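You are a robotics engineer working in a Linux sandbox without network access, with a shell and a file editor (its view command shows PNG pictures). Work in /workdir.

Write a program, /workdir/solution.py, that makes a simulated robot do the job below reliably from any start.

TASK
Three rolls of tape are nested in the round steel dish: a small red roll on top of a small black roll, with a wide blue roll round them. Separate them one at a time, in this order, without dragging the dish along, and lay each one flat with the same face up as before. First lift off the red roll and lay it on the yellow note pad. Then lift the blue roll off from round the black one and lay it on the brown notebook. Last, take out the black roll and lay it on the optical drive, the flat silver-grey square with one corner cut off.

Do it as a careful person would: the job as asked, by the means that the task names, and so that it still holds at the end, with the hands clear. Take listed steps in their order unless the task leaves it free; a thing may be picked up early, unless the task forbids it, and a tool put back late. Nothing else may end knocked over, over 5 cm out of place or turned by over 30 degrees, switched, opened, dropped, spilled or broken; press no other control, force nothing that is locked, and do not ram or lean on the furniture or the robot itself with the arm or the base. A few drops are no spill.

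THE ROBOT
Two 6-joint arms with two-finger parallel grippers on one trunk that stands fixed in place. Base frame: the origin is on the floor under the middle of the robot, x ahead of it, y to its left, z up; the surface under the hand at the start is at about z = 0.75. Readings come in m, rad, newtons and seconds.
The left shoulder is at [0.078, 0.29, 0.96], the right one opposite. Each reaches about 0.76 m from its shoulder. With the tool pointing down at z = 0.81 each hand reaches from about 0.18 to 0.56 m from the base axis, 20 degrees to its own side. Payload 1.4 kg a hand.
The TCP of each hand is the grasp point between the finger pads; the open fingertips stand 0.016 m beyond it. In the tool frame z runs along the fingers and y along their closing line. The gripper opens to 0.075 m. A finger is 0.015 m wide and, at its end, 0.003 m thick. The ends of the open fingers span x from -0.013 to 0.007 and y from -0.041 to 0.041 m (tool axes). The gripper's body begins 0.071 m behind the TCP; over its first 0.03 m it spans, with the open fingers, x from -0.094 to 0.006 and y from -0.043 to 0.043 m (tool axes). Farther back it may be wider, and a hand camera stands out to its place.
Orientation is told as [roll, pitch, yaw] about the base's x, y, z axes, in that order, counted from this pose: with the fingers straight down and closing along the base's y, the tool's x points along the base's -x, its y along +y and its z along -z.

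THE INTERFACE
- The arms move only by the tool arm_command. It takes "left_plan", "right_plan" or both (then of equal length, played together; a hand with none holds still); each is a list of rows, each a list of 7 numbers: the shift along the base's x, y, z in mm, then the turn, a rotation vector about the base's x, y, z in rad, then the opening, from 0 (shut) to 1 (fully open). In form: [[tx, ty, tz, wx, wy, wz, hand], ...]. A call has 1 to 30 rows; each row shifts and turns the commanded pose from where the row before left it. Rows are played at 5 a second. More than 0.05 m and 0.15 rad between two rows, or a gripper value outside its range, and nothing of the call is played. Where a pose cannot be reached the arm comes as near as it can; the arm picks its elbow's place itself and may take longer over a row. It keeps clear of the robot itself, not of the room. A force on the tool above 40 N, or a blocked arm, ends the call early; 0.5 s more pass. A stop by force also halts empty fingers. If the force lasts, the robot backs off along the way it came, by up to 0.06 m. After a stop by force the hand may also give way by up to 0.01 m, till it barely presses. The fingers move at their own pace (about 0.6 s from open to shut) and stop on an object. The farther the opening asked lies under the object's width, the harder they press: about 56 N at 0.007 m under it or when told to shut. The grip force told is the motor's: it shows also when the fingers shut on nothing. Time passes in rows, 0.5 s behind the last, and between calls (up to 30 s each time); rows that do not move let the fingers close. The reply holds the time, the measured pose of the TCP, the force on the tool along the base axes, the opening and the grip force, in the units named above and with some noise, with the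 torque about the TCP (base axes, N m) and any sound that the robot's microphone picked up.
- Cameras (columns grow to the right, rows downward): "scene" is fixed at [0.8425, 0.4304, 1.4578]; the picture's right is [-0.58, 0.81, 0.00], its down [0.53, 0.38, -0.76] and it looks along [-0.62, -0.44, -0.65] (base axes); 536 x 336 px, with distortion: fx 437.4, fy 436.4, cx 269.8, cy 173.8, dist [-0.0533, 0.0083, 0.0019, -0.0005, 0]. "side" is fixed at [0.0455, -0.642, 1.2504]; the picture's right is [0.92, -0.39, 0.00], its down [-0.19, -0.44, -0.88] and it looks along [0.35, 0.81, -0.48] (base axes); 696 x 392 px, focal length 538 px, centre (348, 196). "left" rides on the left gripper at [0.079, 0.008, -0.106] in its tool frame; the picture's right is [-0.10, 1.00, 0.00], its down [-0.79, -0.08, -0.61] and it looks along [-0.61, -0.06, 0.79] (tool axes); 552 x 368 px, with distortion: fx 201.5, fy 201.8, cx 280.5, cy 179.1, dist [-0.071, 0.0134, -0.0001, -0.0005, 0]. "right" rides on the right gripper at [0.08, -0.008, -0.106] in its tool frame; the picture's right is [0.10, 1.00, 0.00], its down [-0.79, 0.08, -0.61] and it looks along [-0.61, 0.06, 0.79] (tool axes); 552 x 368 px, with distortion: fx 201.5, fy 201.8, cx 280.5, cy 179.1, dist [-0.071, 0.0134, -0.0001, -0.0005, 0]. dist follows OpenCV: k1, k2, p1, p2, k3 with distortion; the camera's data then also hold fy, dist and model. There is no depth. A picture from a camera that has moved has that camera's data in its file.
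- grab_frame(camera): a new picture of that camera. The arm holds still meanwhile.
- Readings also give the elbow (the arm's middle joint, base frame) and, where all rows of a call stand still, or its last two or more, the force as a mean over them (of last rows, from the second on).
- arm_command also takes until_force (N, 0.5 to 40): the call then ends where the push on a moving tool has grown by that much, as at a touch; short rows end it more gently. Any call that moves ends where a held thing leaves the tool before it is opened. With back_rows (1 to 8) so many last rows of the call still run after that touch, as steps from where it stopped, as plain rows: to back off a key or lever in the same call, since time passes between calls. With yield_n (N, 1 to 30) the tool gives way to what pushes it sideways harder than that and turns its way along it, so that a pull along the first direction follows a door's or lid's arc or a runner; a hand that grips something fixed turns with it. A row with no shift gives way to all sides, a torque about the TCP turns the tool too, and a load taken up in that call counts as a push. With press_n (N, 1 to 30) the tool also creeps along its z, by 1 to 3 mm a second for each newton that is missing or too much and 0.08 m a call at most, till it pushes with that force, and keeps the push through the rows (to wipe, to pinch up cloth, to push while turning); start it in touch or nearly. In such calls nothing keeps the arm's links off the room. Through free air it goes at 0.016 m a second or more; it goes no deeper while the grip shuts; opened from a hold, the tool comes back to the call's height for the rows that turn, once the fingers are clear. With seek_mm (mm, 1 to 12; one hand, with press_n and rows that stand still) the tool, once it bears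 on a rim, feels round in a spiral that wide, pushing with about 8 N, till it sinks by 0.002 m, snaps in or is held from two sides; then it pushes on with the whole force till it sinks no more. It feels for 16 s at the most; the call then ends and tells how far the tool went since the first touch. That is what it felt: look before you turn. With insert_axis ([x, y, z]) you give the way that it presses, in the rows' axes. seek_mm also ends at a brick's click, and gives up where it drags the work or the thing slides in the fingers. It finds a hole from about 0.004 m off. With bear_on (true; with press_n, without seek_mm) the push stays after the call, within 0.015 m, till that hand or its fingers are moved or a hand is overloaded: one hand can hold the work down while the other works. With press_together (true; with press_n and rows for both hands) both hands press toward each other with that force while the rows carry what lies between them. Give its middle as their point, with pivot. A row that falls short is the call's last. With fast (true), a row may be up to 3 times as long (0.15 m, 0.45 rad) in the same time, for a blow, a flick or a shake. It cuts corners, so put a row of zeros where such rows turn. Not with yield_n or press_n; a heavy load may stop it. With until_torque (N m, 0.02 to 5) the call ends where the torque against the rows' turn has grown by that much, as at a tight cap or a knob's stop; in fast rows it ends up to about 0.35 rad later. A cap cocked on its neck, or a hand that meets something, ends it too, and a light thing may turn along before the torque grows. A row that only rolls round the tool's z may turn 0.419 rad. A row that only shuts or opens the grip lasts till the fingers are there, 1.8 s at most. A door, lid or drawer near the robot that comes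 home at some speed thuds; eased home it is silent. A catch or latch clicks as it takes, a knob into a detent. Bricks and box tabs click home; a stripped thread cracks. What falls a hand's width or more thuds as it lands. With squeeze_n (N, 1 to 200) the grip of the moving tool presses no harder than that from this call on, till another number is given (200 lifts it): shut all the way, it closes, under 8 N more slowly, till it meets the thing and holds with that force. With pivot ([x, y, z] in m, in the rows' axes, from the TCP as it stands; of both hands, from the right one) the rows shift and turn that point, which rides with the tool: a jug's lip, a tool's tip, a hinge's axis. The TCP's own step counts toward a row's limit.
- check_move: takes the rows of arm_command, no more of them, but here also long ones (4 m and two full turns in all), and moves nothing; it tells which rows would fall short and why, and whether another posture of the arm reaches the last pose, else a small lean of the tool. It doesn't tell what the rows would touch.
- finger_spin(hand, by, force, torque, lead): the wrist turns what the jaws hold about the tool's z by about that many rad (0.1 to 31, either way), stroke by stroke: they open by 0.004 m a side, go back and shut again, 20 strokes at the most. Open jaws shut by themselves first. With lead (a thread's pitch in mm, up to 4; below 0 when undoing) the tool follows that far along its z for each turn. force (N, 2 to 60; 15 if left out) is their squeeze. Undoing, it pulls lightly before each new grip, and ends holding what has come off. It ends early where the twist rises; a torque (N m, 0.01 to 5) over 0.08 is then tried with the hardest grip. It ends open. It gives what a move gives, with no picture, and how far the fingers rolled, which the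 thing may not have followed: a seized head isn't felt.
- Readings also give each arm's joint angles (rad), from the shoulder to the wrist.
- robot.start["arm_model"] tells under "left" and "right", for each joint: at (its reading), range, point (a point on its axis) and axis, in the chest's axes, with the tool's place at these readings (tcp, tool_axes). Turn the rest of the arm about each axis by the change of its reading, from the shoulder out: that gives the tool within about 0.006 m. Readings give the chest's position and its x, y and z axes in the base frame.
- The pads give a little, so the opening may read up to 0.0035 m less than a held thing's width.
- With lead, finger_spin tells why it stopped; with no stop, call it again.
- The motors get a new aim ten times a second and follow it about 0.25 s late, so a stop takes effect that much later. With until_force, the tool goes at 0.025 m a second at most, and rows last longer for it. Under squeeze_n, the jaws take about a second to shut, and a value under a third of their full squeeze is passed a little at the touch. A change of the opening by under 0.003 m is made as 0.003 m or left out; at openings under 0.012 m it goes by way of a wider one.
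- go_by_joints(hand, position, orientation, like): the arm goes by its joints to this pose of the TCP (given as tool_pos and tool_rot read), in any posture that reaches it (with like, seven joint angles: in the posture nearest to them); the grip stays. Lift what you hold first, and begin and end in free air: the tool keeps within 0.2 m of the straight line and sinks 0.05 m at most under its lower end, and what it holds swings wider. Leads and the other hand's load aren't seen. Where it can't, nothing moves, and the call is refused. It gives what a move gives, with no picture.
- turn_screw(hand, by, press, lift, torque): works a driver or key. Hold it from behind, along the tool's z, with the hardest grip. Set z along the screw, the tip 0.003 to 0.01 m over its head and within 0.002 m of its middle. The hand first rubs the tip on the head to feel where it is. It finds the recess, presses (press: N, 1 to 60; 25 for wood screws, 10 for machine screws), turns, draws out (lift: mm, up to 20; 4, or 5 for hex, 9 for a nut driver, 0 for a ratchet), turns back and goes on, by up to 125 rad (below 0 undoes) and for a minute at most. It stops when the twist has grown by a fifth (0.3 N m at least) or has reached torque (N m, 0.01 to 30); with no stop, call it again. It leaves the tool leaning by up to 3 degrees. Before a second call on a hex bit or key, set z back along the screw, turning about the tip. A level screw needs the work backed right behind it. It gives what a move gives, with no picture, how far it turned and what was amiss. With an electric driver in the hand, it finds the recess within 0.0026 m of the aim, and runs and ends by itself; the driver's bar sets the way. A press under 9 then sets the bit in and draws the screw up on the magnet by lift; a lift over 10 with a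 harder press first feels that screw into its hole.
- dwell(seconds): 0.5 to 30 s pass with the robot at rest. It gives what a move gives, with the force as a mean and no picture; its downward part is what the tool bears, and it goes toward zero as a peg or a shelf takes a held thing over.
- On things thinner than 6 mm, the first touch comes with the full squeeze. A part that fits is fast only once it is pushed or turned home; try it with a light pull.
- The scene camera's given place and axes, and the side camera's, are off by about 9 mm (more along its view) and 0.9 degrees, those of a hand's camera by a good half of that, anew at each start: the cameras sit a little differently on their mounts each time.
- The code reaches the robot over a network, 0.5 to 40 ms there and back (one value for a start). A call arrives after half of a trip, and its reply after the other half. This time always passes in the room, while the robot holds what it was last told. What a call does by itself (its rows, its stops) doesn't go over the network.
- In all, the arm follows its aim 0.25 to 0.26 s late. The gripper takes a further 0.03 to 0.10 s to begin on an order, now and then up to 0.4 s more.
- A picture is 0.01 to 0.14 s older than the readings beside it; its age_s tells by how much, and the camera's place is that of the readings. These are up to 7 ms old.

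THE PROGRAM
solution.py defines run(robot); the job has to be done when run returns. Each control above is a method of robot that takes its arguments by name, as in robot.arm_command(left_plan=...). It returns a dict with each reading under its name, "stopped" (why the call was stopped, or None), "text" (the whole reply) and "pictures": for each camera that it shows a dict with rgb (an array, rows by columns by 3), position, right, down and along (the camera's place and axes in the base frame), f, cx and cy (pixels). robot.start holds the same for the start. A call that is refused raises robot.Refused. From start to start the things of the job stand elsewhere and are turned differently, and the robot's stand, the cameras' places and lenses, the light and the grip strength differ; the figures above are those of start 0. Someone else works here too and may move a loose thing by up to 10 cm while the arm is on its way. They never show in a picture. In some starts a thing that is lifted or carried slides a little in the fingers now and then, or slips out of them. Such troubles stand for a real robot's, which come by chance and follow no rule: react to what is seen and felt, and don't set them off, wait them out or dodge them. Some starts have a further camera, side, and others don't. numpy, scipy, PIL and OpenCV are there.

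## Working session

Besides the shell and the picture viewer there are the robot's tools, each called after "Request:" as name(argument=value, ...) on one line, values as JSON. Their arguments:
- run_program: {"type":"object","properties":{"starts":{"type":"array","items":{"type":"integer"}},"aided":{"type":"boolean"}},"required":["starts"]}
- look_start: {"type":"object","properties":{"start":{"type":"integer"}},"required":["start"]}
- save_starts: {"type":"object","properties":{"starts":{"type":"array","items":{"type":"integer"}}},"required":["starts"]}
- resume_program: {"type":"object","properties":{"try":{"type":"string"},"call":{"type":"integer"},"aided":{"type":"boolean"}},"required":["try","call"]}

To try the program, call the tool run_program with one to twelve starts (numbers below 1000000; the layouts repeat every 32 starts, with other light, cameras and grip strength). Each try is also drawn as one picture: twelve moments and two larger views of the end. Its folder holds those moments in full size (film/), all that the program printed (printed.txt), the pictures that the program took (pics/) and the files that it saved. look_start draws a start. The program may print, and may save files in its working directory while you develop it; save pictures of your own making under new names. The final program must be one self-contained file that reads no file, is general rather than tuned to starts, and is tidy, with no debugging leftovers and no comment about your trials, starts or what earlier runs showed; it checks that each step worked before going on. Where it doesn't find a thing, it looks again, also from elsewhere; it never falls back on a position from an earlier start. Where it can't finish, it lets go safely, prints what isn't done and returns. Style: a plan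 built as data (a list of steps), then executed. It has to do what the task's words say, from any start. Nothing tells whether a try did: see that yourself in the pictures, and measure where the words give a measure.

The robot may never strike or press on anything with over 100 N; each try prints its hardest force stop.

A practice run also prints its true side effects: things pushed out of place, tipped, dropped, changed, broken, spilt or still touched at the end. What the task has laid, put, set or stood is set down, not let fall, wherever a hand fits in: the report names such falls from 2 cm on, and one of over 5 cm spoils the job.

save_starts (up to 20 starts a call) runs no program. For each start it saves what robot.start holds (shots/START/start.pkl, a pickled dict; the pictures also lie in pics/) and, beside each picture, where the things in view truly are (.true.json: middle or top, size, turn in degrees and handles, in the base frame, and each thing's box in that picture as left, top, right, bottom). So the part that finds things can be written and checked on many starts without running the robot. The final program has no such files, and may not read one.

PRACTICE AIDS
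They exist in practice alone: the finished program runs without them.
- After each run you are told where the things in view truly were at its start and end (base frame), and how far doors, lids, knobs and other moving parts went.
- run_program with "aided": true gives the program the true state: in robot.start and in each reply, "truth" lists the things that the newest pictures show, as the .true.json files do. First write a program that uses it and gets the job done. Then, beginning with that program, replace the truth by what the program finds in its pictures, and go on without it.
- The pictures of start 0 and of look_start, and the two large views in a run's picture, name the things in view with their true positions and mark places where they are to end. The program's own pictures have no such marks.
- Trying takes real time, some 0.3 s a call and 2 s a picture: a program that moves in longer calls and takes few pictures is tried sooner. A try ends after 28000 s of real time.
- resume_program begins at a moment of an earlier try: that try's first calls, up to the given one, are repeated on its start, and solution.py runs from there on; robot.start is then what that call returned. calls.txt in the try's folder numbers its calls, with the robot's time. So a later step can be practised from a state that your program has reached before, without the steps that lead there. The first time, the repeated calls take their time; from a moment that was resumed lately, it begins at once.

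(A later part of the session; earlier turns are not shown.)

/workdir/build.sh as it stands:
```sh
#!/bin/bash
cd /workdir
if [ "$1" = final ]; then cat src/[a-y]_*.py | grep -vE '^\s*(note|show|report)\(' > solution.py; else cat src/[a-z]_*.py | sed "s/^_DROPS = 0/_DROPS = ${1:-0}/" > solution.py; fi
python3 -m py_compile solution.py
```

View /workdir/runs/046_start864029/film.png

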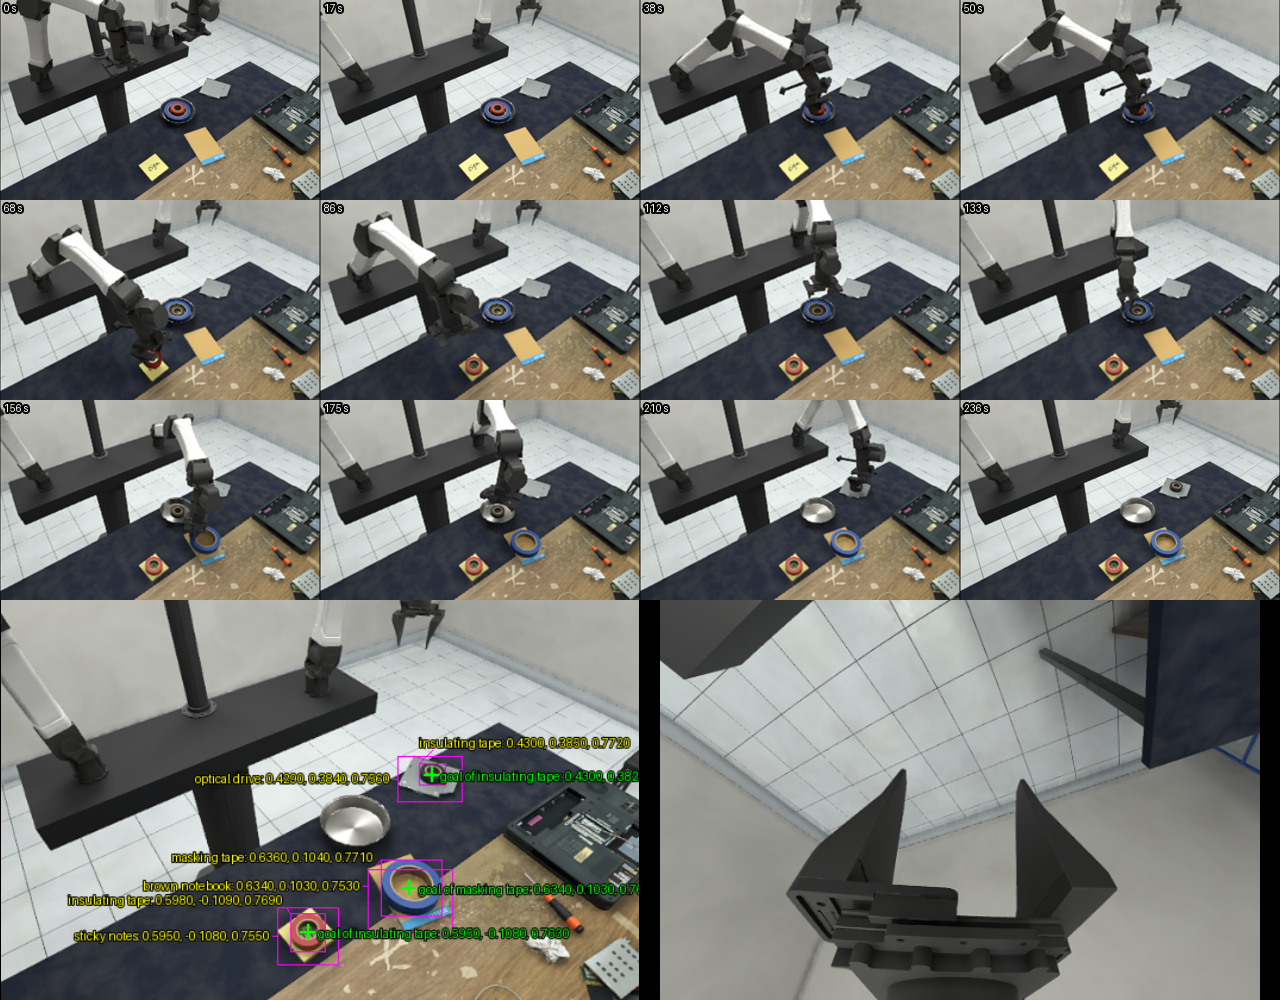

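Request:
run_program(starts=[928001,944002,960003,976004,992005,101030,102023,103016,104009,105002,106027])

```text
start 928001: the program ran to its end; ended at 218 s after 151 calls; force stops 0; side effects: none; picture: runs/047_start928001/film.png
truly, at the start (base frame, m): insulating tape middle [0.389, 0.01, 0.792], turned -90.0 degrees; sticky notes middle [0.438, -0.195, 0.755], turned 165.0 degrees; masking tape middle [0.389, 0.01, 0.776], turned -90.0 degrees; brown notebook middle [0.559, 0.01, 0.753], turned 0.0 degrees; insulating tape middle [0.389, 0.01, 0.773], turned -90.0 degrees; optical drive middle [0.381, 0.254, 0.756], turned -80.0 degrees; steel parts dish middle [0.389, 0.01, 0.771], turned -90.0 degrees; brown notebook cover middle [0.56, 0.01, 0.758], turned to -0.0 degrees (shut 0.0, open 180.0)
truly, at the end (base frame, m): insulating tape middle [0.439, -0.193, 0.769], turned -117.0 degrees; sticky notes middle [0.438, -0.195, 0.755], turned 165.0 degrees; masking tape middle [0.561, 0.009, 0.771], turned -79.0 degrees; brown notebook middle [0.559, 0.01, 0.753], turned 0.0 degrees; insulating tape middle [0.386, 0.252, 0.772], turned -56.0 degrees; optical drive middle [0.381, 0.254, 0.756], turned -80.0 degrees
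truly, parts that move: brown notebook cover turns from 0 (shut) to 180 (open) degrees: -0 at the start, -0 to -0 on the way, -0 at the end; green notebook cover turns from 0 (shut) to 180 (open) degrees: -0 at the start, -0 to -0 on the way, -0 at the end; laptop lid turns from 0 (shut) to 130 (open) degrees: -0 at the start, -0 to -0 on the way, -0 at the end; battery lock slider slides from 0 (shut) to 6 (open) mm: 0 at the start, 0 to 0 on the way, 0 at the end

start 944002: the program ran to its end; ended at 216 s after 143 calls; force stops 0; side effects: none; picture: runs/047_start944002/film.png
truly, at the start (base frame, m): insulating tape middle [0.4, -0.13, 0.792], turned -90.0 degrees; sticky notes middle [0.421, -0.301, 0.755], turned 36.0 degrees; masking tape middle [0.4, -0.13, 0.776], turned -90.0 degrees; brown notebook middle [0.6, -0.037, 0.753], turned 99.0 degrees; insulating tape middle [0.4, -0.13, 0.773], turned -90.0 degrees; optical drive middle [0.534, 0.122, 0.756], turned 105.0 degrees; steel parts dish middle [0.4, -0.13, 0.771], turned -90.0 degrees; brown notebook cover middle [0.6, -0.037, 0.758], turned to -0.0 degrees (shut 0.0, open 180.0); green notebook cover middle [0.739, -0.386, 0.757], turned to -0.0 degrees (shut 0.0, open 180.0); green notebook middle [0.739, -0.385, 0.753], turned -94.0 degrees
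truly, at the end (base frame, m): insulating tape middle [0.427, -0.302, 0.769], turned -117.0 degrees; sticky notes middle [0.421, -0.301, 0.755], turned 36.0 degrees; masking tape middle [0.598, -0.036, 0.771], turned -116.0 degrees; brown notebook middle [0.6, -0.037, 0.753], turned 99.0 degrees; insulating tape middle [0.539, 0.119, 0.772], turned -59.0 degrees; optical drive middle [0.534, 0.122, 0.756], turned 105.0 degrees
truly, parts that move: brown notebook cover turns from 0 (shut) to 180 (open) degrees: -0 at the start, -0 to -0 on the way, -0 at the end; green notebook cover turns from 0 (shut) to 180 (open) degrees: -0 at the start, -0 to -0 on the way, -0 at the end; laptop lid turns from 0 (shut) to 130 (open) degrees: -0 at the start, -0 to -0 on the way, -0 at the end; battery lock slider slides from 0 (shut) to 6 (open) mm: 0 at the start, 0 to 0 on the way, 0 at the end

start 960003: the program ran to its end; ended at 211 s after 152 calls; force stops 0; side effects: none; picture: runs/047_start960003/film.png
truly, at the start (base frame, m): insulating tape middle [0.35, 0.017, 0.792], turned -90.0 degrees; sticky notes middle [0.457, -0.177, 0.755], turned -47.0 degrees; masking tape middle [0.35, 0.017, 0.776], turned -90.0 degrees; brown notebook middle [0.543, 0.021, 0.753], turned -65.0 degrees; insulating tape middle [0.35, 0.017, 0.773], turned -90.0 degrees; optical drive middle [0.338, 0.213, 0.756], turned 103.0 degrees; steel parts dish middle [0.35, 0.017, 0.771], turned -90.0 degrees; brown notebook cover middle [0.543, 0.02, 0.758], turned to -0.0 degrees (shut 0.0, open 180.0); usb charger middle [0.704, -0.138, 0.764], turned 124.0 degrees; white usb plug middle [0.742, -0.113, 0.764], turned 124.0 degrees; green notebook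 cover middle [0.689, -0.386, 0.757], turned to -0.0 degrees (shut 0.0, open 180.0); green notebook middle [0.689, -0.385, 0.753], turned -94.0 degrees
truly, at the end (base frame, m): insulating tape middle [0.458, -0.178, 0.769], turned -120.0 degrees; sticky notes middle [0.457, -0.177, 0.755], turned -47.0 degrees; masking tape middle [0.544, 0.021, 0.771], turned -61.0 degrees; brown notebook middle [0.543, 0.021, 0.753], turned -65.0 degrees; insulating tape middle [0.341, 0.214, 0.772], turned -63.0 degrees; optical drive middle [0.338, 0.213, 0.756], turned 103.0 degrees
truly, parts that move: brown notebook cover turns from 0 (shut) to 180 (open) degrees: -0 at the start, -0 to -0 on the way, -0 at the end; green notebook cover turns from 0 (shut) to 180 (open) degrees: -0 at the start, -0 to -0 on the way, -0 at the end; battery lock slider slides from 0 (shut) to 6 (open) mm: 0 at the start, 0 to 0 on the way, 0 at the end; laptop lid turns from 0 (shut) to 130 (open) degrees: -0 at the start, -0 to -0 on the way, -0 at the end

start 976004: the program ran to its end; ended at 205 s after 165 calls; force stops 0; side effects: none; picture: runs/047_start976004/film.png
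truly, at the start (base frame, m): insulating tape middle [0.4, -0.12, 0.792], turned -90.0 degrees; sticky notes middle [0.458, -0.352, 0.755], turned -140.0 degrees; masking tape middle [0.4, -0.12, 0.776], turned -90.0 degrees; brown notebook middle [0.6, -0.098, 0.753], turned 38.0 degrees; insulating tape middle [0.4, -0.12, 0.773], turned -90.0 degrees; optical drive middle [0.393, 0.073, 0.756], turned -176.0 degrees; steel parts dish middle [0.4, -0.12, 0.771], turned -90.0 degrees; brown notebook cover middle [0.6, -0.098, 0.758], turned to -0.0 degrees (shut 0.0, open 180.0)
truly, at the end (base frame, m): insulating tape middle [0.459, -0.354, 0.769], turned -126.0 degrees; sticky notes middle [0.458, -0.352, 0.755], turned -140.0 degrees; masking tape middle [0.601, -0.101, 0.771], turned -111.0 degrees; brown notebook middle [0.6, -0.098, 0.753], turned 38.0 degrees; insulating tape middle [0.393, 0.072, 0.772], turned -69.0 degrees; optical drive middle [0.393, 0.073, 0.756], turned -176.0 degrees
truly, parts that move: brown notebook cover turns from 0 (shut) to 180 (open) degrees: -0 at the start, -0 to -0 on the way, -0 at the end; green notebook cover turns from 0 (shut) to 180 (open) degrees: -0 at the start, -0 to -0 on the way, -0 at the end

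start 992005: the program ran to its end; ended at 207 s after 148 calls; force stops 0; side effects: none; picture: runs/047_start992005/film.png
truly, at the start (base frame, m): insulating tape middle [0.35, -0.131, 0.792], turned -90.0 degrees; sticky notes middle [0.47, -0.397, 0.755], turned 6.0 degrees; masking tape middle [0.35, -0.131, 0.776], turned -90.0 degrees; brown notebook middle [0.537, -0.112, 0.753], turned 160.0 degrees; insulating tape middle [0.35, -0.131, 0.773], turned -90.0 degrees; optical drive middle [0.538, 0.1, 0.756], turned 50.0 degrees; steel parts dish middle [0.35, -0.131, 0.771], turned -90.0 degrees; brown notebook cover middle [0.537, -0.112, 0.758], turned to -0.0 degrees (shut 0.0, open 180.0); green notebook cover middle [0.689, -0.336, 0.757], turned to -0.0 degrees (shut 0.0, open 180.0); green notebook middle [0.689, -0.335, 0.753], turned -94.0 degrees
truly, at the end (base frame, m): insulating tape middle [0.47, -0.397, 0.769], turned -134.0 degrees; sticky notes middle [0.47, -0.397, 0.755], turned 6.0 degrees; masking tape middle [0.54, -0.11, 0.771], turned -100.0 degrees; brown notebook middle [0.537, -0.112, 0.753], turned 160.0 degrees; insulating tape middle [0.541, 0.102, 0.772], turned -56.0 degrees; optical drive middle [0.538, 0.1, 0.756], turned 50.0 degrees
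truly, parts that move: brown notebook cover turns from 0 (shut) to 180 (open) degrees: -0 at the start, -0 to -0 on the way, -0 at the end; green notebook cover turns from 0 (shut) to 180 (open) degrees: -0 at the start, -0 to -0 on the way, -0 at the end

start 101030: the program ran to its end; ended at 167 s after 133 calls; force stops 0; side effects: none; picture: runs/047_start101030/film.png
truly, at the start (base frame, m): insulating tape middle [0.35, -0.116, 0.792], turned -90.0 degrees; sticky notes middle [0.448, -0.308, 0.755], turned 142.0 degrees; masking tape middle [0.35, -0.116, 0.776], turned -90.0 degrees; brown notebook middle [0.507, -0.096, 0.753], turned 172.0 degrees; insulating tape middle [0.35, -0.116, 0.773], turned -90.0 degrees; optical drive middle [0.314, 0.107, 0.756], turned -2.0 degrees; steel parts dish middle [0.35, -0.116, 0.771], turned -90.0 degrees; brown notebook cover middle [0.506, -0.096, 0.758], turned to -0.0 degrees (shut 0.0, open 180.0); green notebook cover middle [0.689, -0.286, 0.757], turned to -0.0 degrees (shut 0.0, open 180.0); green notebook middle [0.689, -0.285, 0.753], turned -94.0 degrees; laptop battery middle [0.62, -0.6, 0.759], turned -85.0 degrees
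truly, at the end (base frame, m): insulating tape middle [0.451, -0.307, 0.769], turned -124.0 degrees; sticky notes middle [0.448, -0.308, 0.755], turned 142.0 degrees; masking tape middle [0.508, -0.094, 0.771], turned -98.0 degrees; brown notebook middle [0.507, -0.096, 0.753], turned 172.0 degrees; insulating tape middle [0.314, 0.11, 0.772], turned -64.0 degrees; optical drive middle [0.314, 0.107, 0.756], turned -2.0 degrees
truly, parts that move: brown notebook cover turns from 0 (shut) to 180 (open) degrees: -0 at the start, -0 to -0 on the way, -0 at the end; green notebook cover turns from 0 (shut) to 180 (open) degrees: -0 at the start, -0 to -0 on the way, -0 at the end

start 102023: the program ran to its end; ended at 235 s after 159 calls; force stops 0; side effects: none; picture: runs/047_start102023/film.png
truly, at the start (base frame, m): insulating tape middle [0.4, -0.146, 0.792], turned -90.0 degrees; sticky notes middle [0.486, -0.329, 0.755], turned 133.0 degrees; masking tape middle [0.4, -0.146, 0.776], turned -90.0 degrees; brown notebook middle [0.544, -0.151, 0.753], turned -4.0 degrees; insulating tape middle [0.4, -0.146, 0.773], turned -90.0 degrees; optical drive middle [0.589, 0.062, 0.756], turned 100.0 degrees; steel parts dish middle [0.4, -0.146, 0.771], turned -90.0 degrees; brown notebook cover middle [0.544, -0.151, 0.758], turned to -0.0 degrees (shut 0.0, open 180.0)
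truly, at the end (base frame, m): insulating tape middle [0.491, -0.328, 0.769], turned -118.0 degrees; sticky notes middle [0.486, -0.329, 0.755], turned 133.0 degrees; masking tape middle [0.545, -0.153, 0.771], turned -98.0 degrees; brown notebook middle [0.544, -0.151, 0.753], turned -4.0 degrees; insulating tape middle [0.589, 0.062, 0.772], turned -62.0 degrees; optical drive middle [0.589, 0.062, 0.756], turned 100.0 degrees
truly, parts that move: brown notebook cover turns from 0 (shut) to 180 (open) degrees: -0 at the start, -0 to -0 on the way, -0 at the end; green notebook cover turns from 0 (shut) to 180 (open) degrees: -0 at the start, -0 to -0 on the way, -0 at the end

start 103016: the program ran to its end; ended at 224 s after 151 calls; force stops 0; side effects: none; picture: runs/047_start103016/film.png
truly, at the start (base frame, m): insulating tape middle [0.47, -0.04, 0.792], turned -90.0 degrees; sticky notes middle [0.407, -0.195, 0.755], turned 91.0 degrees; masking tape middle [0.47, -0.04, 0.776], turned -90.0 degrees; brown notebook middle [0.64, -0.04, 0.753], turned 0.0 degrees; insulating tape middle [0.47, -0.04, 0.773], turned -90.0 degrees; optical drive middle [0.481, 0.262, 0.756], turned -154.0 degrees; steel parts dish middle [0.47, -0.04, 0.771], turned -90.0 degrees; brown notebook cover middle [0.64, -0.04, 0.758], turned to -0.0 degrees (shut 0.0, open 180.0)
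truly, at the end (base frame, m): insulating tape middle [0.407, -0.197, 0.769], turned -106.0 degrees; sticky notes middle [0.407, -0.195, 0.755], turned 91.0 degrees; masking tape middle [0.646, -0.036, 0.771], turned -58.0 degrees; brown notebook middle [0.64, -0.04, 0.753], turned 0.0 degrees; insulating tape middle [0.485, 0.26, 0.772], turned -56.0 degrees; optical drive middle [0.481, 0.262, 0.756], turned -154.0 degrees
truly, parts that move: brown notebook cover turns from 0 (shut) to 180 (open) degrees: -0 at the start, -0 to -0 on the way, -0 at the end; green notebook cover turns from 0 (shut) to 180 (open) degrees: -0 at the start, -0 to -0 on the way, -0 at the end; laptop lid turns from 0 (shut) to 130 (open) degrees: -0 at the start, -0 to -0 on the way, -0 at the end; battery lock slider slides from 0 (shut) to 6 (open) mm: 0 at the start, 0 to 0 on the way, 0 at the end

start 104009: the program ran to its end; ended at 206 s after 143 calls; force stops 0; side effects: none; picture: runs/047_start104009/film.png
truly, at the start (base frame, m): insulating tape middle [0.45, -0.054, 0.792], turned -90.0 degrees; sticky notes middle [0.516, -0.244, 0.755], turned -99.0 degrees; masking tape middle [0.45, -0.054, 0.776], turned -90.0 degrees; brown notebook middle [0.642, -0.169, 0.753], turned 16.0 degrees; insulating tape middle [0.45, -0.054, 0.773], turned -90.0 degrees; optical drive middle [0.474, 0.16, 0.756], turned 20.0 degrees; steel parts dish middle [0.45, -0.054, 0.771], turned -90.0 degrees; brown notebook cover middle [0.642, -0.169, 0.758], turned to -0.0 degrees (shut 0.0, open 180.0)
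truly, at the end (base frame, m): insulating tape middle [0.518, -0.245, 0.769], turned -116.0 degrees; sticky notes middle [0.516, -0.244, 0.755], turned -99.0 degrees; masking tape middle [0.643, -0.17, 0.771], turned -122.0 degrees; brown notebook middle [0.642, -0.169, 0.753], turned 16.0 degrees; insulating tape middle [0.474, 0.159, 0.772], turned -64.0 degrees; optical drive middle [0.474, 0.16, 0.756], turned 20.0 degrees
truly, parts that move: brown notebook cover turns from 0 (shut) to 180 (open) degrees: -0 at the start, -0 to -0 on the way, -0 at the end; green notebook cover turns from 0 (shut) to 180 (open) degrees: -0 at the start, -0 to -0 on the way, -0 at the end

start 105002: the program ran to its end; ended at 221 s after 159 calls; force stops 0; side effects: none; picture: runs/047_start105002/film.png
truly, at the start (base frame, m): insulating tape middle [0.4, -0.004, 0.792], turned -90.0 degrees; sticky notes middle [0.515, -0.274, 0.755], turned 53.0 degrees; masking tape middle [0.4, -0.004, 0.776], turned -90.0 degrees; brown notebook middle [0.587, -0.045, 0.753], turned 91.0 degrees; insulating tape middle [0.4, -0.004, 0.773], turned -90.0 degrees; optical drive middle [0.381, 0.232, 0.756], turned -141.0 degrees; steel parts dish middle [0.4, -0.004, 0.771], turned -90.0 degrees; brown notebook cover middle [0.587, -0.045, 0.758], turned to -0.0 degrees (shut 0.0, open 180.0)
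truly, at the end (base frame, m): insulating tape middle [0.516, -0.273, 0.769], turned -128.0 degrees; sticky notes middle [0.515, -0.274, 0.755], turned 53.0 degrees; masking tape middle [0.586, -0.046, 0.771], turned -103.0 degrees; brown notebook middle [0.587, -0.045, 0.753], turned 91.0 degrees; insulating tape middle [0.384, 0.23, 0.772], turned -58.0 degrees; optical drive middle [0.381, 0.232, 0.756], turned -141.0 degrees
truly, parts that move: brown notebook cover turns from 0 (shut) to 180 (open) degrees: -0 at the start, -0 to -0 on the way, -0 at the end; green notebook cover turns from 0 (shut) to 180 (open) degrees: -0 at the start, -0 to -0 on the way, -0 at the end

start 106027: the program ran to its end; ended at 221 s after 155 calls; force stops 0; side effects: none; picture: runs/047_start106027/film.png
truly, at the start (base frame, m): insulating tape middle [0.4, -0.04, 0.792], turned -90.0 degrees; sticky notes middle [0.398, -0.305, 0.755], turned 18.0 degrees; masking tape middle [0.4, -0.04, 0.776], turned -90.0 degrees; brown notebook middle [0.585, -0.011, 0.753], turned 125.0 degrees; insulating tape middle [0.4, -0.04, 0.773], turned -90.0 degrees; optical drive middle [0.384, 0.239, 0.756], turned -79.0 degrees; steel parts dish middle [0.4, -0.04, 0.771], turned -90.0 degrees; brown notebook cover middle [0.585, -0.011, 0.758], turned to -0.0 degrees (shut 0.0, open 180.0)
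truly, at the end (base frame, m): insulating tape middle [0.398, -0.305, 0.769], turned -129.0 degrees; sticky notes middle [0.398, -0.305, 0.755], turned 19.0 degrees; masking tape middle [0.589, -0.011, 0.771], turned -63.0 degrees; brown notebook middle [0.585, -0.011, 0.753], turned 125.0 degrees; insulating tape middle [0.388, 0.239, 0.772], turned -57.0 degrees; optical drive middle [0.384, 0.239, 0.756], turned -79.0 degrees
truly, parts that move: brown notebook cover turns from 0 (shut) to 180 (open) degrees: -0 at the start, -0 to -0 on the way, -0 at the end; green notebook cover turns from 0 (shut) to 180 (open) degrees: -0 at the start, -0 to -0 on the way, -0 at the end; laptop lid turns from 0 (shut) to 130 (open) degrees: -0 at the start, -0 to -0 on the way, -0 at the end; battery lock slider slides from 0 (shut) to 6 (open) mm: 0 at the start, 0 to 0 on the way, 0 at the end
```

Request:
run_program(starts=[107020,108013,109006,110031,111024,113009,114002,115027,116020,117013])

```text
start 107020: the program ran to its end; ended at 215 s after 140 calls; force stops 0; side effects: none; picture: runs/048_start107020/film.png
truly, at the start (base frame, m): insulating tape middle [0.511, -0.09, 0.792], turned -90.0 degrees; sticky notes middle [0.483, -0.318, 0.755], turned 80.0 degrees; masking tape middle [0.511, -0.09, 0.776], turned -90.0 degrees; brown notebook middle [0.681, -0.09, 0.753], turned 0.0 degrees; insulating tape middle [0.511, -0.09, 0.773], turned -90.0 degrees; optical drive middle [0.643, 0.116, 0.756], turned 36.0 degrees; steel parts dish middle [0.511, -0.09, 0.771], turned -90.0 degrees; brown notebook cover middle [0.681, -0.09, 0.758], turned to -0.0 degrees (shut 0.0, open 180.0)
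truly, at the end (base frame, m): insulating tape middle [0.483, -0.319, 0.769], turned -118.0 degrees; sticky notes middle [0.483, -0.318, 0.755], turned 80.0 degrees; masking tape middle [0.681, -0.092, 0.771], turned -121.0 degrees; brown notebook middle [0.681, -0.09, 0.753], turned 0.0 degrees; insulating tape middle [0.646, 0.116, 0.772], turned -64.0 degrees; optical drive middle [0.643, 0.116, 0.756], turned 36.0 degrees
truly, parts that move: brown notebook cover turns from 0 (shut) to 180 (open) degrees: -0 at the start, -0 to -0 on the way, -0 at the end; green notebook cover turns from 0 (shut) to 180 (open) degrees: -0 at the start, -0 to -0 on the way, -0 at the end

start 108013: the program ran to its end; ended at 234 s after 162 calls; force stops 0; side effects: none; picture: runs/048_start108013/film.png
truly, at the start (base frame, m): insulating tape middle [0.45, -0.144, 0.792], turned -90.0 degrees; sticky notes middle [0.447, -0.376, 0.755], turned -123.0 degrees; masking tape middle [0.45, -0.144, 0.776], turned -90.0 degrees; brown notebook middle [0.649, -0.126, 0.753], turned -128.0 degrees; insulating tape middle [0.45, -0.144, 0.773], turned -90.0 degrees; optical drive middle [0.553, 0.148, 0.756], turned -63.0 degrees; steel parts dish middle [0.45, -0.144, 0.771], turned -90.0 degrees; brown notebook cover middle [0.649, -0.127, 0.758], turned to -0.0 degrees (shut 0.0, open 180.0)
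truly, at the end (base frame, m): insulating tape middle [0.457, -0.38, 0.769], turned -123.0 degrees; sticky notes middle [0.447, -0.376, 0.755], turned -123.0 degrees; masking tape middle [0.631, -0.131, 0.771], turned -121.0 degrees; brown notebook middle [0.649, -0.126, 0.753], turned -128.0 degrees; insulating tape middle [0.557, 0.148, 0.772], turned -62.0 degrees; optical drive middle [0.553, 0.148, 0.756], turned -63.0 degrees
truly, parts that move: brown notebook cover turns from 0 (shut) to 180 (open) degrees: -0 at the start, -0 to -0 on the way, -0 at the end; green notebook cover turns from 0 (shut) to 180 (open) degrees: -0 at the start, -0 to -0 on the way, -0 at the end; laptop lid turns from 0 (shut) to 130 (open) degrees: -0 at the start, -0 to -0 on the way, -0 at the end

start 109006: the program ran to its end; ended at 249 s after 176 calls; force stops 0; side effects: none; picture: runs/048_start109006/film.png
truly, at the start (base frame, m): insulating tape middle [0.4, -0.082, 0.792], turned -90.0 degrees; sticky notes middle [0.45, -0.226, 0.755], turned -49.0 degrees; masking tape middle [0.4, -0.082, 0.776], turned -90.0 degrees; brown notebook middle [0.595, -0.112, 0.753], turned 89.0 degrees; insulating tape middle [0.4, -0.082, 0.773], turned -90.0 degrees; optical drive middle [0.561, 0.086, 0.756], turned -4.0 degrees; steel parts dish middle [0.4, -0.082, 0.771], turned -90.0 degrees; brown notebook cover middle [0.595, -0.112, 0.758], turned to -0.0 degrees (shut 0.0, open 180.0)
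truly, at the end (base frame, m): insulating tape middle [0.451, -0.226, 0.769], turned -146.0 degrees; sticky notes middle [0.45, -0.226, 0.755], turned -49.0 degrees; masking tape middle [0.595, -0.111, 0.771], turned -67.0 degrees; brown notebook middle [0.595, -0.112, 0.753], turned 89.0 degrees; insulating tape middle [0.564, 0.084, 0.772], turned -65.0 degrees; optical drive middle [0.561, 0.086, 0.756], turned -4.0 degrees
truly, parts that move: brown notebook cover turns from 0 (shut) to 180 (open) degrees: -0 at the start, -0 to -0 on the way, -0 at the end; green notebook cover turns from 0 (shut) to 180 (open) degrees: -0 at the start, -0 to -0 on the way, -0 at the end
Setback in 'lay the red roll on the yellow note pad': the right arm stopped: stopped in row 8 (right hand): the held thing left the tool; the commanded pose is now the measured one

start 110031: the program ran to its end; ended at 194 s after 138 calls; force stops 0; side effects: none; picture: runs/048_start110031/film.png
truly, at the start (base frame, m): insulating tape middle [0.4, -0.006, 0.792], turned -90.0 degrees; sticky notes middle [0.521, -0.221, 0.755], turned 97.0 degrees; masking tape middle [0.4, -0.006, 0.776], turned -90.0 degrees; brown notebook middle [0.581, -0.047, 0.753], turned -129.0 degrees; insulating tape middle [0.4, -0.006, 0.773], turned -90.0 degrees; optical drive middle [0.439, 0.218, 0.756], turned -95.0 degrees; steel parts dish middle [0.4, -0.006, 0.771], turned -90.0 degrees; brown notebook cover middle [0.581, -0.048, 0.758], turned to -0.0 degrees (shut 0.0, open 180.0)
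truly, at the end (base frame, m): insulating tape middle [0.523, -0.222, 0.769], turned -121.0 degrees; sticky notes middle [0.521, -0.221, 0.755], turned 97.0 degrees; masking tape middle [0.582, -0.048, 0.771], turned -120.0 degrees; brown notebook middle [0.581, -0.047, 0.753], turned -129.0 degrees; insulating tape middle [0.442, 0.216, 0.772], turned -60.0 degrees; optical drive middle [0.439, 0.218, 0.756], turned -95.0 degrees
truly, parts that move: brown notebook cover turns from 0 (shut) to 180 (open) degrees: -0 at the start, -0 to -0 on the way, -0 at the end; green notebook cover turns from 0 (shut) to 180 (open) degrees: -0 at the start, -0 to -0 on the way, -0 at the end; laptop lid turns from 0 (shut) to 130 (open) degrees: -0 at the start, -0 to -0 on the way, -0 at the end

start 111024: the program ran to its end; ended at 197 s after 139 calls; force stops 0; side effects: none; picture: runs/048_start111024/film.png
truly, at the start (base frame, m): insulating tape middle [0.393, 0.01, 0.792], turned -90.0 degrees; sticky notes middle [0.52, -0.265, 0.755], turned 160.0 degrees; masking tape middle [0.393, 0.01, 0.776], turned -90.0 degrees; brown notebook middle [0.533, 0.003, 0.753], turned 179.0 degrees; insulating tape middle [0.393, 0.01, 0.773], turned -90.0 degrees; optical drive middle [0.527, 0.268, 0.756], turned 133.0 degrees; steel parts dish middle [0.393, 0.01, 0.771], turned -90.0 degrees; brown notebook cover middle [0.533, 0.003, 0.758], turned to -0.0 degrees (shut 0.0, open 180.0); usb charger middle [0.704, -0.038, 0.764], turned 124.0 degrees
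truly, at the end (base frame, m): insulating tape middle [0.522, -0.264, 0.769], turned -132.0 degrees; sticky notes middle [0.52, -0.265, 0.755], turned 160.0 degrees; masking tape middle [0.534, 0.004, 0.771], turned -36.0 degrees; brown notebook middle [0.533, 0.003, 0.753], turned 179.0 degrees; insulating tape middle [0.527, 0.27, 0.772], turned -51.0 degrees; optical drive middle [0.527, 0.268, 0.756], turned 133.0 degrees
truly, parts that move: brown notebook cover turns from 0 (shut) to 180 (open) degrees: -0 at the start, -0 to -0 on the way, -0 at the end; green notebook cover turns from 0 (shut) to 180 (open) degrees: -0 at the start, -0 to -0 on the way, -0 at the end; laptop lid turns from 0 (shut) to 130 (open) degrees: -0 at the start, -0 to -0 on the way, -0 at the end; memory clip on the battery side slides from 0 (shut) to 4 (open) mm: 0 at the start, 0 to 0 on the way, 0 at the end

start 113009: the program ran to its end; ended at 184 s after 149 calls; force stops 0; side effects: none; picture: runs/048_start113009/film.png
truly, at the start (base frame, m): insulating tape middle [0.4, -0.262, 0.792], turned -90.0 degrees; sticky notes middle [0.463, -0.517, 0.755], turned -99.0 degrees; masking tape middle [0.4, -0.262, 0.776], turned -90.0 degrees; brown notebook middle [0.548, -0.282, 0.753], turned 5.0 degrees; insulating tape middle [0.4, -0.262, 0.773], turned -90.0 degrees; optical drive middle [0.539, -0.093, 0.756], turned -9.0 degrees; steel parts dish middle [0.4, -0.262, 0.771], turned -90.0 degrees; brown notebook cover middle [0.548, -0.282, 0.758], turned to -0.0 degrees (shut 0.0, open 180.0)
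truly, at the end (base frame, m): insulating tape middle [0.464, -0.518, 0.769], turned -125.0 degrees; sticky notes middle [0.463, -0.517, 0.755], turned -99.0 degrees; masking tape middle [0.549, -0.281, 0.771], turned -95.0 degrees; brown notebook middle [0.548, -0.282, 0.753], turned 5.0 degrees; insulating tape middle [0.54, -0.091, 0.772], turned -72.0 degrees; optical drive middle [0.539, -0.093, 0.756], turned -9.0 degrees
truly, parts that move: brown notebook cover turns from 0 (shut) to 180 (open) degrees: -0 at the start, -0 to -0 on the way, -0 at the end; green notebook cover turns from 0 (shut) to 180 (open) degrees: -0 at the start, -0 to -0 on the way, -0 at the end

start 114002: the program ran to its end; ended at 187 s after 132 calls; force stops 0; side effects: none; picture: runs/048_start114002/film.png
truly, at the start (base frame, m): insulating tape middle [0.45, -0.163, 0.792], turned -90.0 degrees; sticky notes middle [0.535, -0.358, 0.755], turned 136.0 degrees; masking tape middle [0.45, -0.163, 0.776], turned -90.0 degrees; brown notebook middle [0.64, -0.058, 0.753], turned 113.0 degrees; insulating tape middle [0.45, -0.163, 0.773], turned -90.0 degrees; optical drive middle [0.452, 0.02, 0.756], turned -163.0 degrees; steel parts dish middle [0.45, -0.163, 0.771], turned -90.0 degrees; brown notebook cover middle [0.64, -0.058, 0.758], turned to -0.0 degrees (shut 0.0, open 180.0)
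truly, at the end (base frame, m): insulating tape middle [0.54, -0.355, 0.769], turned -115.0 degrees; sticky notes middle [0.535, -0.358, 0.755], turned 136.0 degrees; masking tape middle [0.624, -0.065, 0.771], turned -55.0 degrees; brown notebook middle [0.64, -0.058, 0.753], turned 113.0 degrees; insulating tape middle [0.454, 0.021, 0.772], turned -71.0 degrees; optical drive middle [0.452, 0.02, 0.756], turned -163.0 degrees
truly, parts that move: brown notebook cover turns from 0 (shut) to 180 (open) degrees: -0 at the start, -0 to -0 on the way, -0 at the end; green notebook cover turns from 0 (shut) to 180 (open) degrees: -0 at the start, -0 to -0 on the way, -0 at the end

start 115027: the program ran to its end; ended at 226 s after 159 calls; force stops 0; side effects: none; picture: runs/048_start115027/film.png
truly, at the start (base frame, m): insulating tape middle [0.35, -0.121, 0.792], turned -90.0 degrees; sticky notes middle [0.356, -0.43, 0.755], turned 92.0 degrees; masking tape middle [0.35, -0.121, 0.776], turned -90.0 degrees; brown notebook middle [0.55, -0.086, 0.753], turned -97.0 degrees; insulating tape middle [0.35, -0.121, 0.773], turned -90.0 degrees; optical drive middle [0.534, 0.134, 0.756], turned 72.0 degrees; steel parts dish middle [0.35, -0.121, 0.771], turned -90.0 degrees; brown notebook cover middle [0.55, -0.086, 0.758], turned to -0.0 degrees (shut 0.0, open 180.0)
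truly, at the end (base frame, m): insulating tape middle [0.357, -0.431, 0.769], turned -146.0 degrees; sticky notes middle [0.356, -0.43, 0.755], turned 92.0 degrees; masking tape middle [0.547, -0.086, 0.771], turned -84.0 degrees; brown notebook middle [0.55, -0.086, 0.753], turned -97.0 degrees; insulating tape middle [0.536, 0.135, 0.772], turned -53.0 degrees; optical drive middle [0.534, 0.134, 0.756], turned 72.0 degrees
truly, parts that move: brown notebook cover turns from 0 (shut) to 180 (open) degrees: -0 at the start, -0 to -0 on the way, -0 at the end; green notebook cover turns from 0 (shut) to 180 (open) degrees: -0 at the start, -0 to -0 on the way, -0 at the end; speaker volume knob turns from 0 (shut) to 270 (open) degrees: 0 at the start, 0 to 0 on the way, 0 at the end

start 116020: the program ran to its end; ended at 179 s after 146 calls; force stops 0; side effects: none; picture: runs/048_start116020/film.png
truly, at the start (base frame, m): insulating tape middle [0.4, -0.209, 0.792], turned -90.0 degrees; sticky notes middle [0.554, -0.4, 0.755], turned -140.0 degrees; masking tape middle [0.4, -0.209, 0.776], turned -90.0 degrees; brown notebook middle [0.557, -0.239, 0.753], turned 161.0 degrees; insulating tape middle [0.4, -0.209, 0.773], turned -90.0 degrees; optical drive middle [0.482, 0.002, 0.756], turned 150.0 degrees; steel parts dish middle [0.4, -0.209, 0.771], turned -90.0 degrees; brown notebook cover middle [0.556, -0.239, 0.758], turned to -0.0 degrees (shut 0.0, open 180.0)
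truly, at the end (base frame, m): insulating tape middle [0.559, -0.401, 0.769], turned -118.0 degrees; sticky notes middle [0.554, -0.4, 0.755], turned -140.0 degrees; masking tape middle [0.556, -0.241, 0.771], turned -97.0 degrees; brown notebook middle [0.557, -0.239, 0.753], turned 161.0 degrees; insulating tape middle [0.483, 0.002, 0.772], turned -69.0 degrees; optical drive middle [0.482, 0.002, 0.756], turned 150.0 degrees
truly, parts that move: brown notebook cover turns from 0 (shut) to 180 (open) degrees: -0 at the start, -0 to -0 on the way, -0 at the end; green notebook cover turns from 0 (shut) to 180 (open) degrees: -0 at the start, -0 to -0 on the way, -0 at the end; test button slides from 0 (shut) to 2 (open) mm: -0 at the start, -0 to -0 on the way, -0 at the end

start 117013: the program ran to its end; ended at 199 s after 152 calls; force stops 0; side effects: none; picture: runs/048_start117013/film.png
truly, at the start (base frame, m): insulating tape middle [0.45, 0.182, 0.792], turned -90.0 degrees; sticky notes middle [0.444, -0.057, 0.755], turned -178.0 degrees; masking tape middle [0.45, 0.182, 0.776], turned -90.0 degrees; brown notebook middle [0.611, 0.241, 0.753], turned -173.0 degrees; insulating tape middle [0.45, 0.182, 0.773], turned -90.0 degrees; optical drive middle [0.455, 0.481, 0.756], turned 17.0 degrees; steel parts dish middle [0.45, 0.182, 0.771], turned -90.0 degrees; brown notebook cover middle [0.611, 0.241, 0.758], turned to -0.0 degrees (shut 0.0, open 180.0)
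truly, at the end (base frame, m): insulating tape middle [0.446, -0.058, 0.769], turned -116.0 degrees; sticky notes middle [0.444, -0.057, 0.755], turned -178.0 degrees; masking tape middle [0.609, 0.242, 0.771], turned -67.0 degrees; brown notebook middle [0.611, 0.241, 0.753], turned -173.0 degrees; insulating tape middle [0.455, 0.485, 0.772], turned -49.0 degrees; optical drive middle [0.455, 0.481, 0.756], turned 17.0 degrees
truly, parts that move: brown notebook cover turns from 0 (shut) to 180 (open) degrees: -0 at the start, -0 to -0 on the way, -0 at the end; green notebook cover turns from 0 (shut) to 180 (open) degrees: -0 at the start, -0 to -0 on the way, -0 at the end; laptop lid turns from 0 (shut) to 130 (open) degrees: -0 at the start, -0 to -0 on the way, -0 at the end; battery lock slider slides from 0 (shut) to 6 (open) mm: 0 at the start, 0 to 0 on the way, 0 at the end
```

View /workdir/runs/048_start109006/film.png

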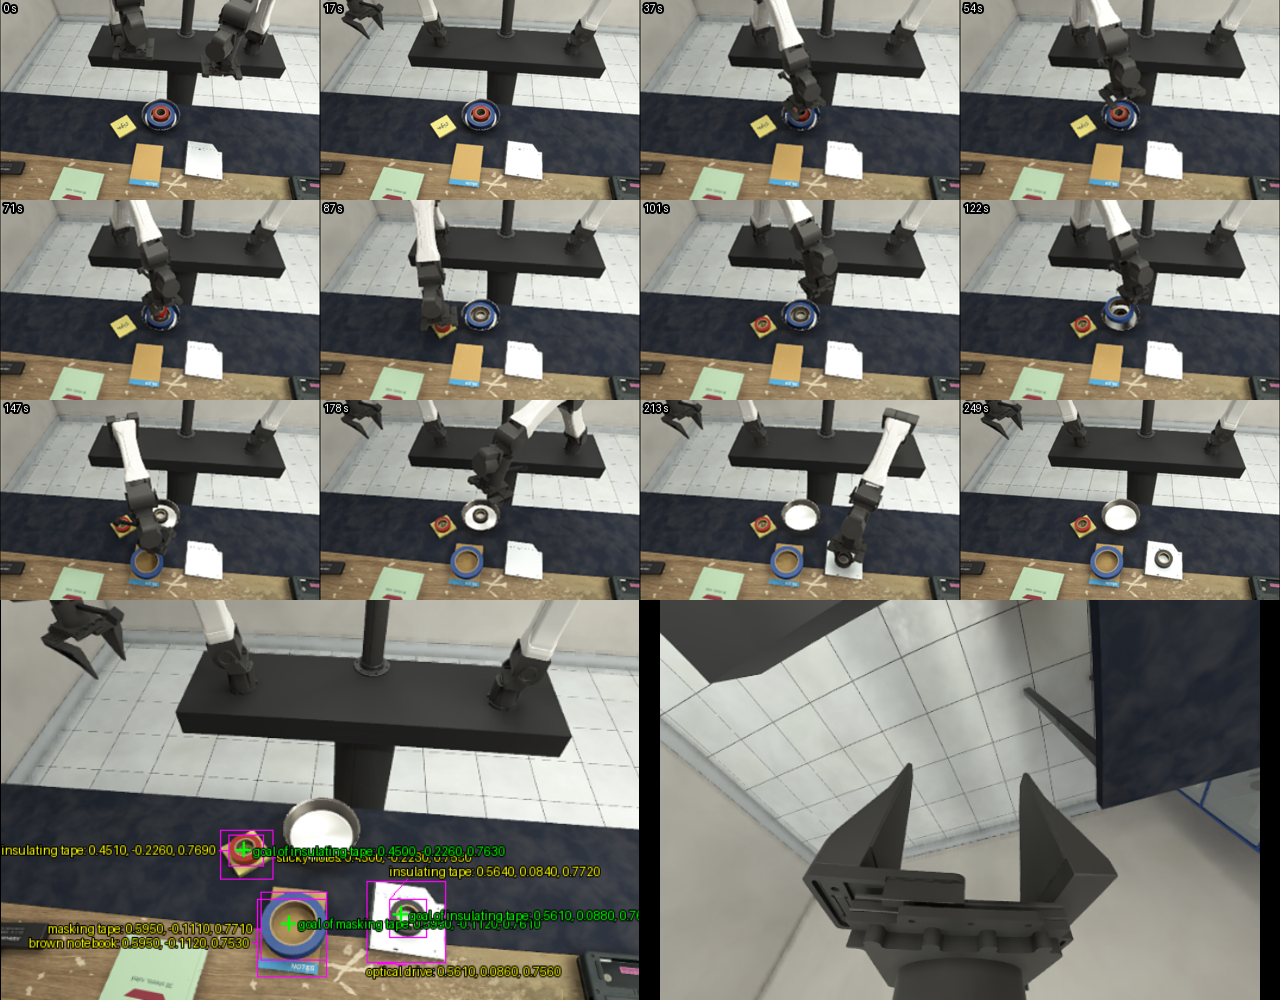

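View /workdir/runs/048_start108013/film.png

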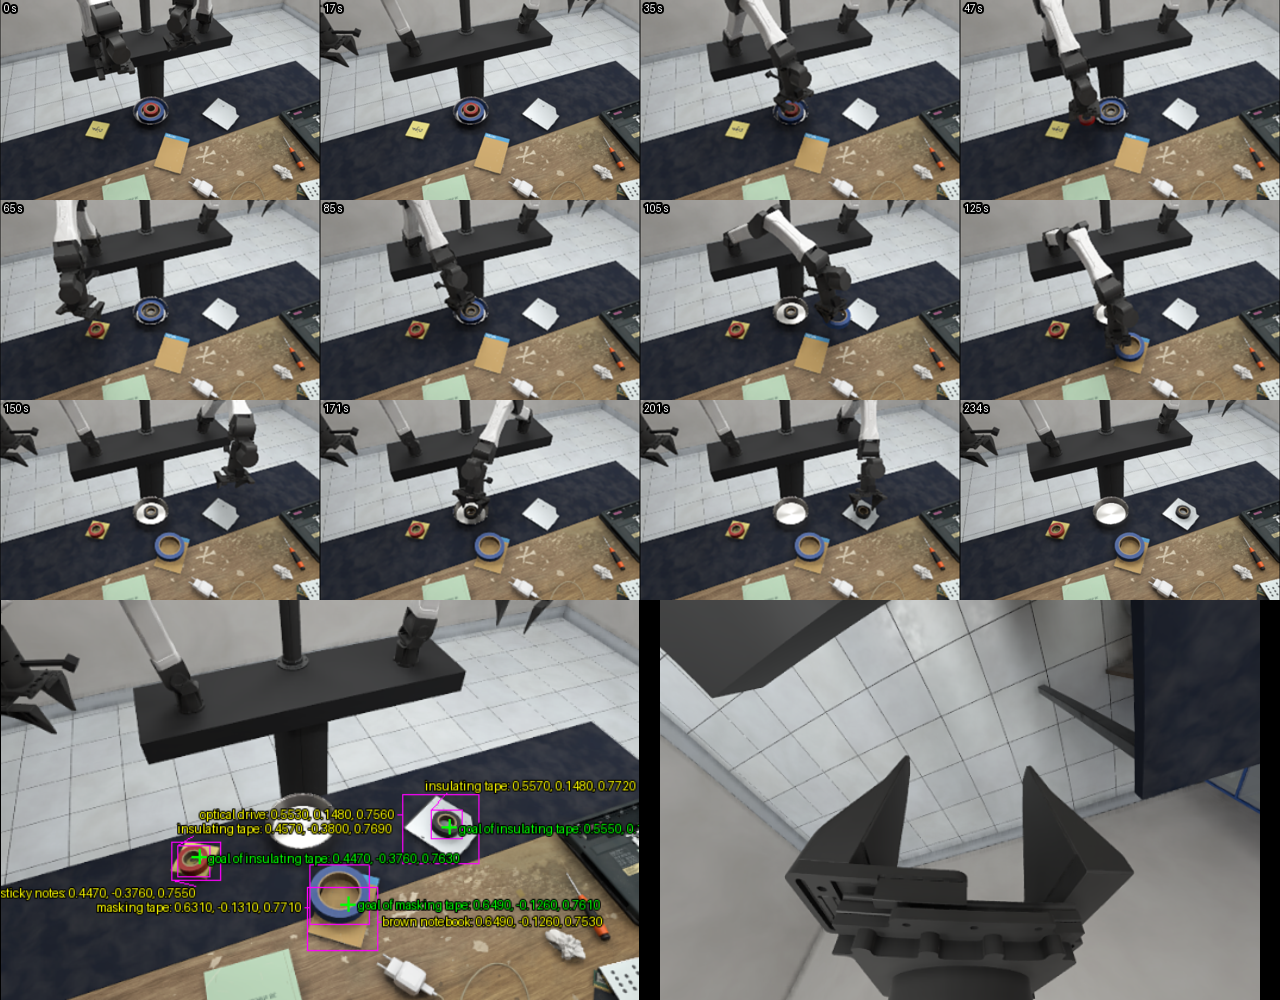

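View /workdir/runs/048_start114002/film.png

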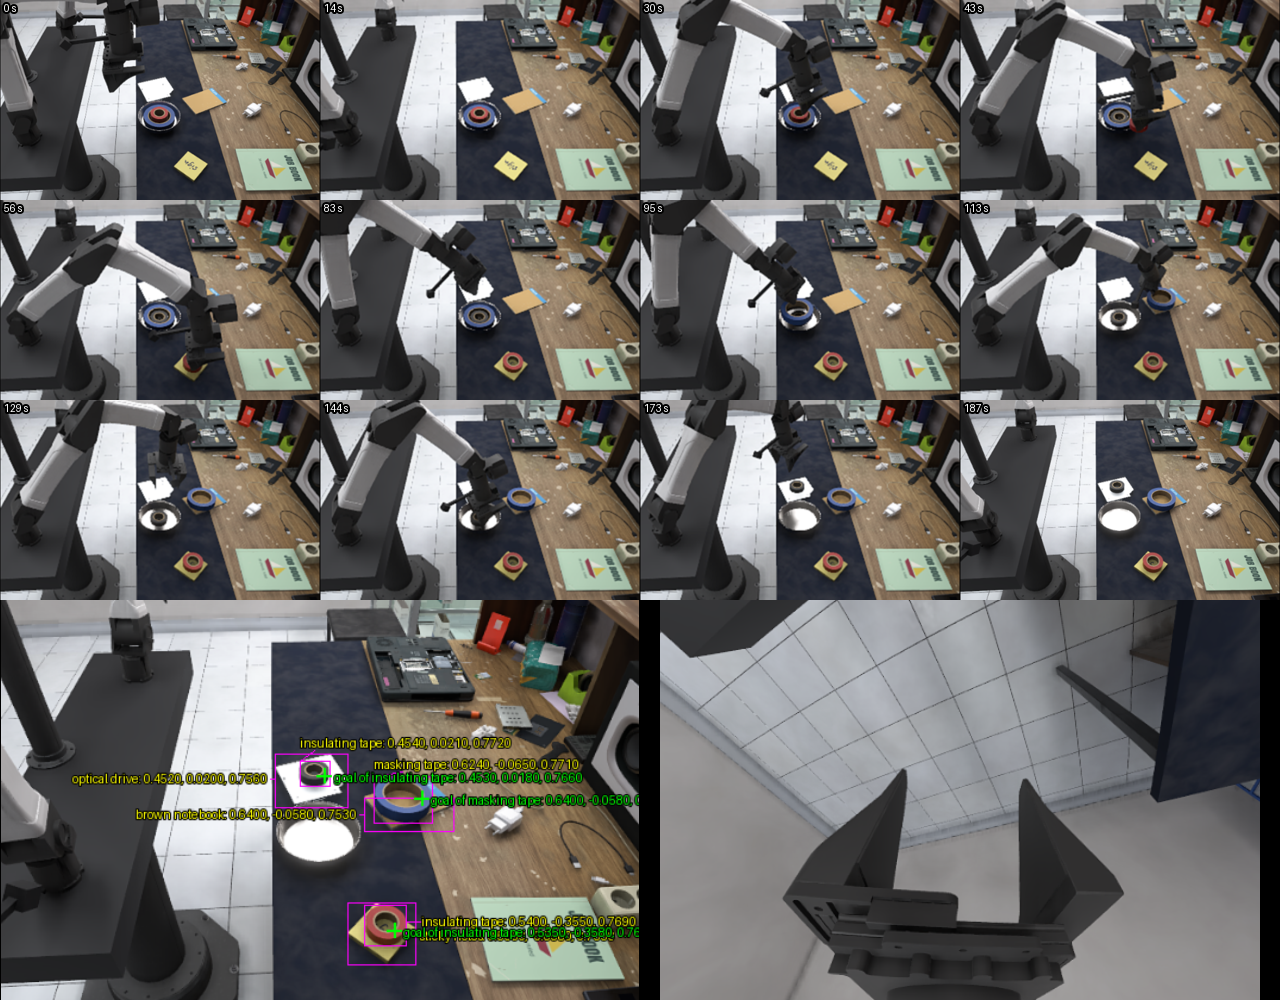

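```bash
cd /workdir && ./build.sh && wc -l solution.py
```

```text
1547 solution.py
```

Request:
run_program(starts=[108013,114002])

```text
start 108013: the program ran to its end; ended at 220 s after 151 calls; force stops 0; side effects: none; picture: runs/049_start108013/film.png
truly, at the start (base frame, m): insulating tape middle [0.45, -0.144, 0.792], turned -90.0 degrees; sticky notes middle [0.447, -0.376, 0.755], turned -123.0 degrees; masking tape middle [0.45, -0.144, 0.776], turned -90.0 degrees; brown notebook middle [0.649, -0.126, 0.753], turned -128.0 degrees; insulating tape middle [0.45, -0.144, 0.773], turned -90.0 degrees; optical drive middle [0.553, 0.148, 0.756], turned -63.0 degrees; steel parts dish middle [0.45, -0.144, 0.771], turned -90.0 degrees; brown notebook cover middle [0.649, -0.127, 0.758], turned to -0.0 degrees (shut 0.0, open 180.0)
truly, at the end (base frame, m): insulating tape middle [0.449, -0.377, 0.769], turned -123.0 degrees; sticky notes middle [0.447, -0.376, 0.755], turned -123.0 degrees; masking tape middle [0.652, -0.124, 0.771], turned -83.0 degrees; brown notebook middle [0.649, -0.126, 0.753], turned -128.0 degrees; insulating tape middle [0.557, 0.149, 0.772], turned -62.0 degrees; optical drive middle [0.553, 0.148, 0.756], turned -63.0 degrees
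truly, parts that move: brown notebook cover turns from 0 (shut) to 180 (open) degrees: -0 at the start, -0 to -0 on the way, -0 at the end; green notebook cover turns from 0 (shut) to 180 (open) degrees: -0 at the start, -0 to -0 on the way, -0 at the end

start 114002: the program ran to its end; ended at 189 s after 138 calls; force stops 0; side effects: none; picture: runs/049_start114002/film.png
truly, at the start (base frame, m): insulating tape middle [0.45, -0.163, 0.792], turned -90.0 degrees; sticky notes middle [0.535, -0.358, 0.755], turned 136.0 degrees; masking tape middle [0.45, -0.163, 0.776], turned -90.0 degrees; brown notebook middle [0.64, -0.058, 0.753], turned 113.0 degrees; insulating tape middle [0.45, -0.163, 0.773], turned -90.0 degrees; optical drive middle [0.452, 0.02, 0.756], turned -163.0 degrees; steel parts dish middle [0.45, -0.163, 0.771], turned -90.0 degrees; brown notebook cover middle [0.64, -0.058, 0.758], turned to -0.0 degrees (shut 0.0, open 180.0)
truly, at the end (base frame, m): insulating tape middle [0.54, -0.356, 0.769], turned -116.0 degrees; sticky notes middle [0.535, -0.358, 0.755], turned 136.0 degrees; masking tape middle [0.632, -0.061, 0.771], turned -58.0 degrees; brown notebook middle [0.64, -0.058, 0.753], turned 113.0 degrees; insulating tape middle [0.453, 0.021, 0.772], turned -68.0 degrees; optical drive middle [0.452, 0.02, 0.756], turned -163.0 degrees
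truly, parts that move: brown notebook cover turns from 0 (shut) to 180 (open) degrees: -0 at the start, -0 to -0 on the way, -0 at the end; green notebook cover turns from 0 (shut) to 180 (open) degrees: -0 at the start, -0 to -0 on the way, -0 at the end
```

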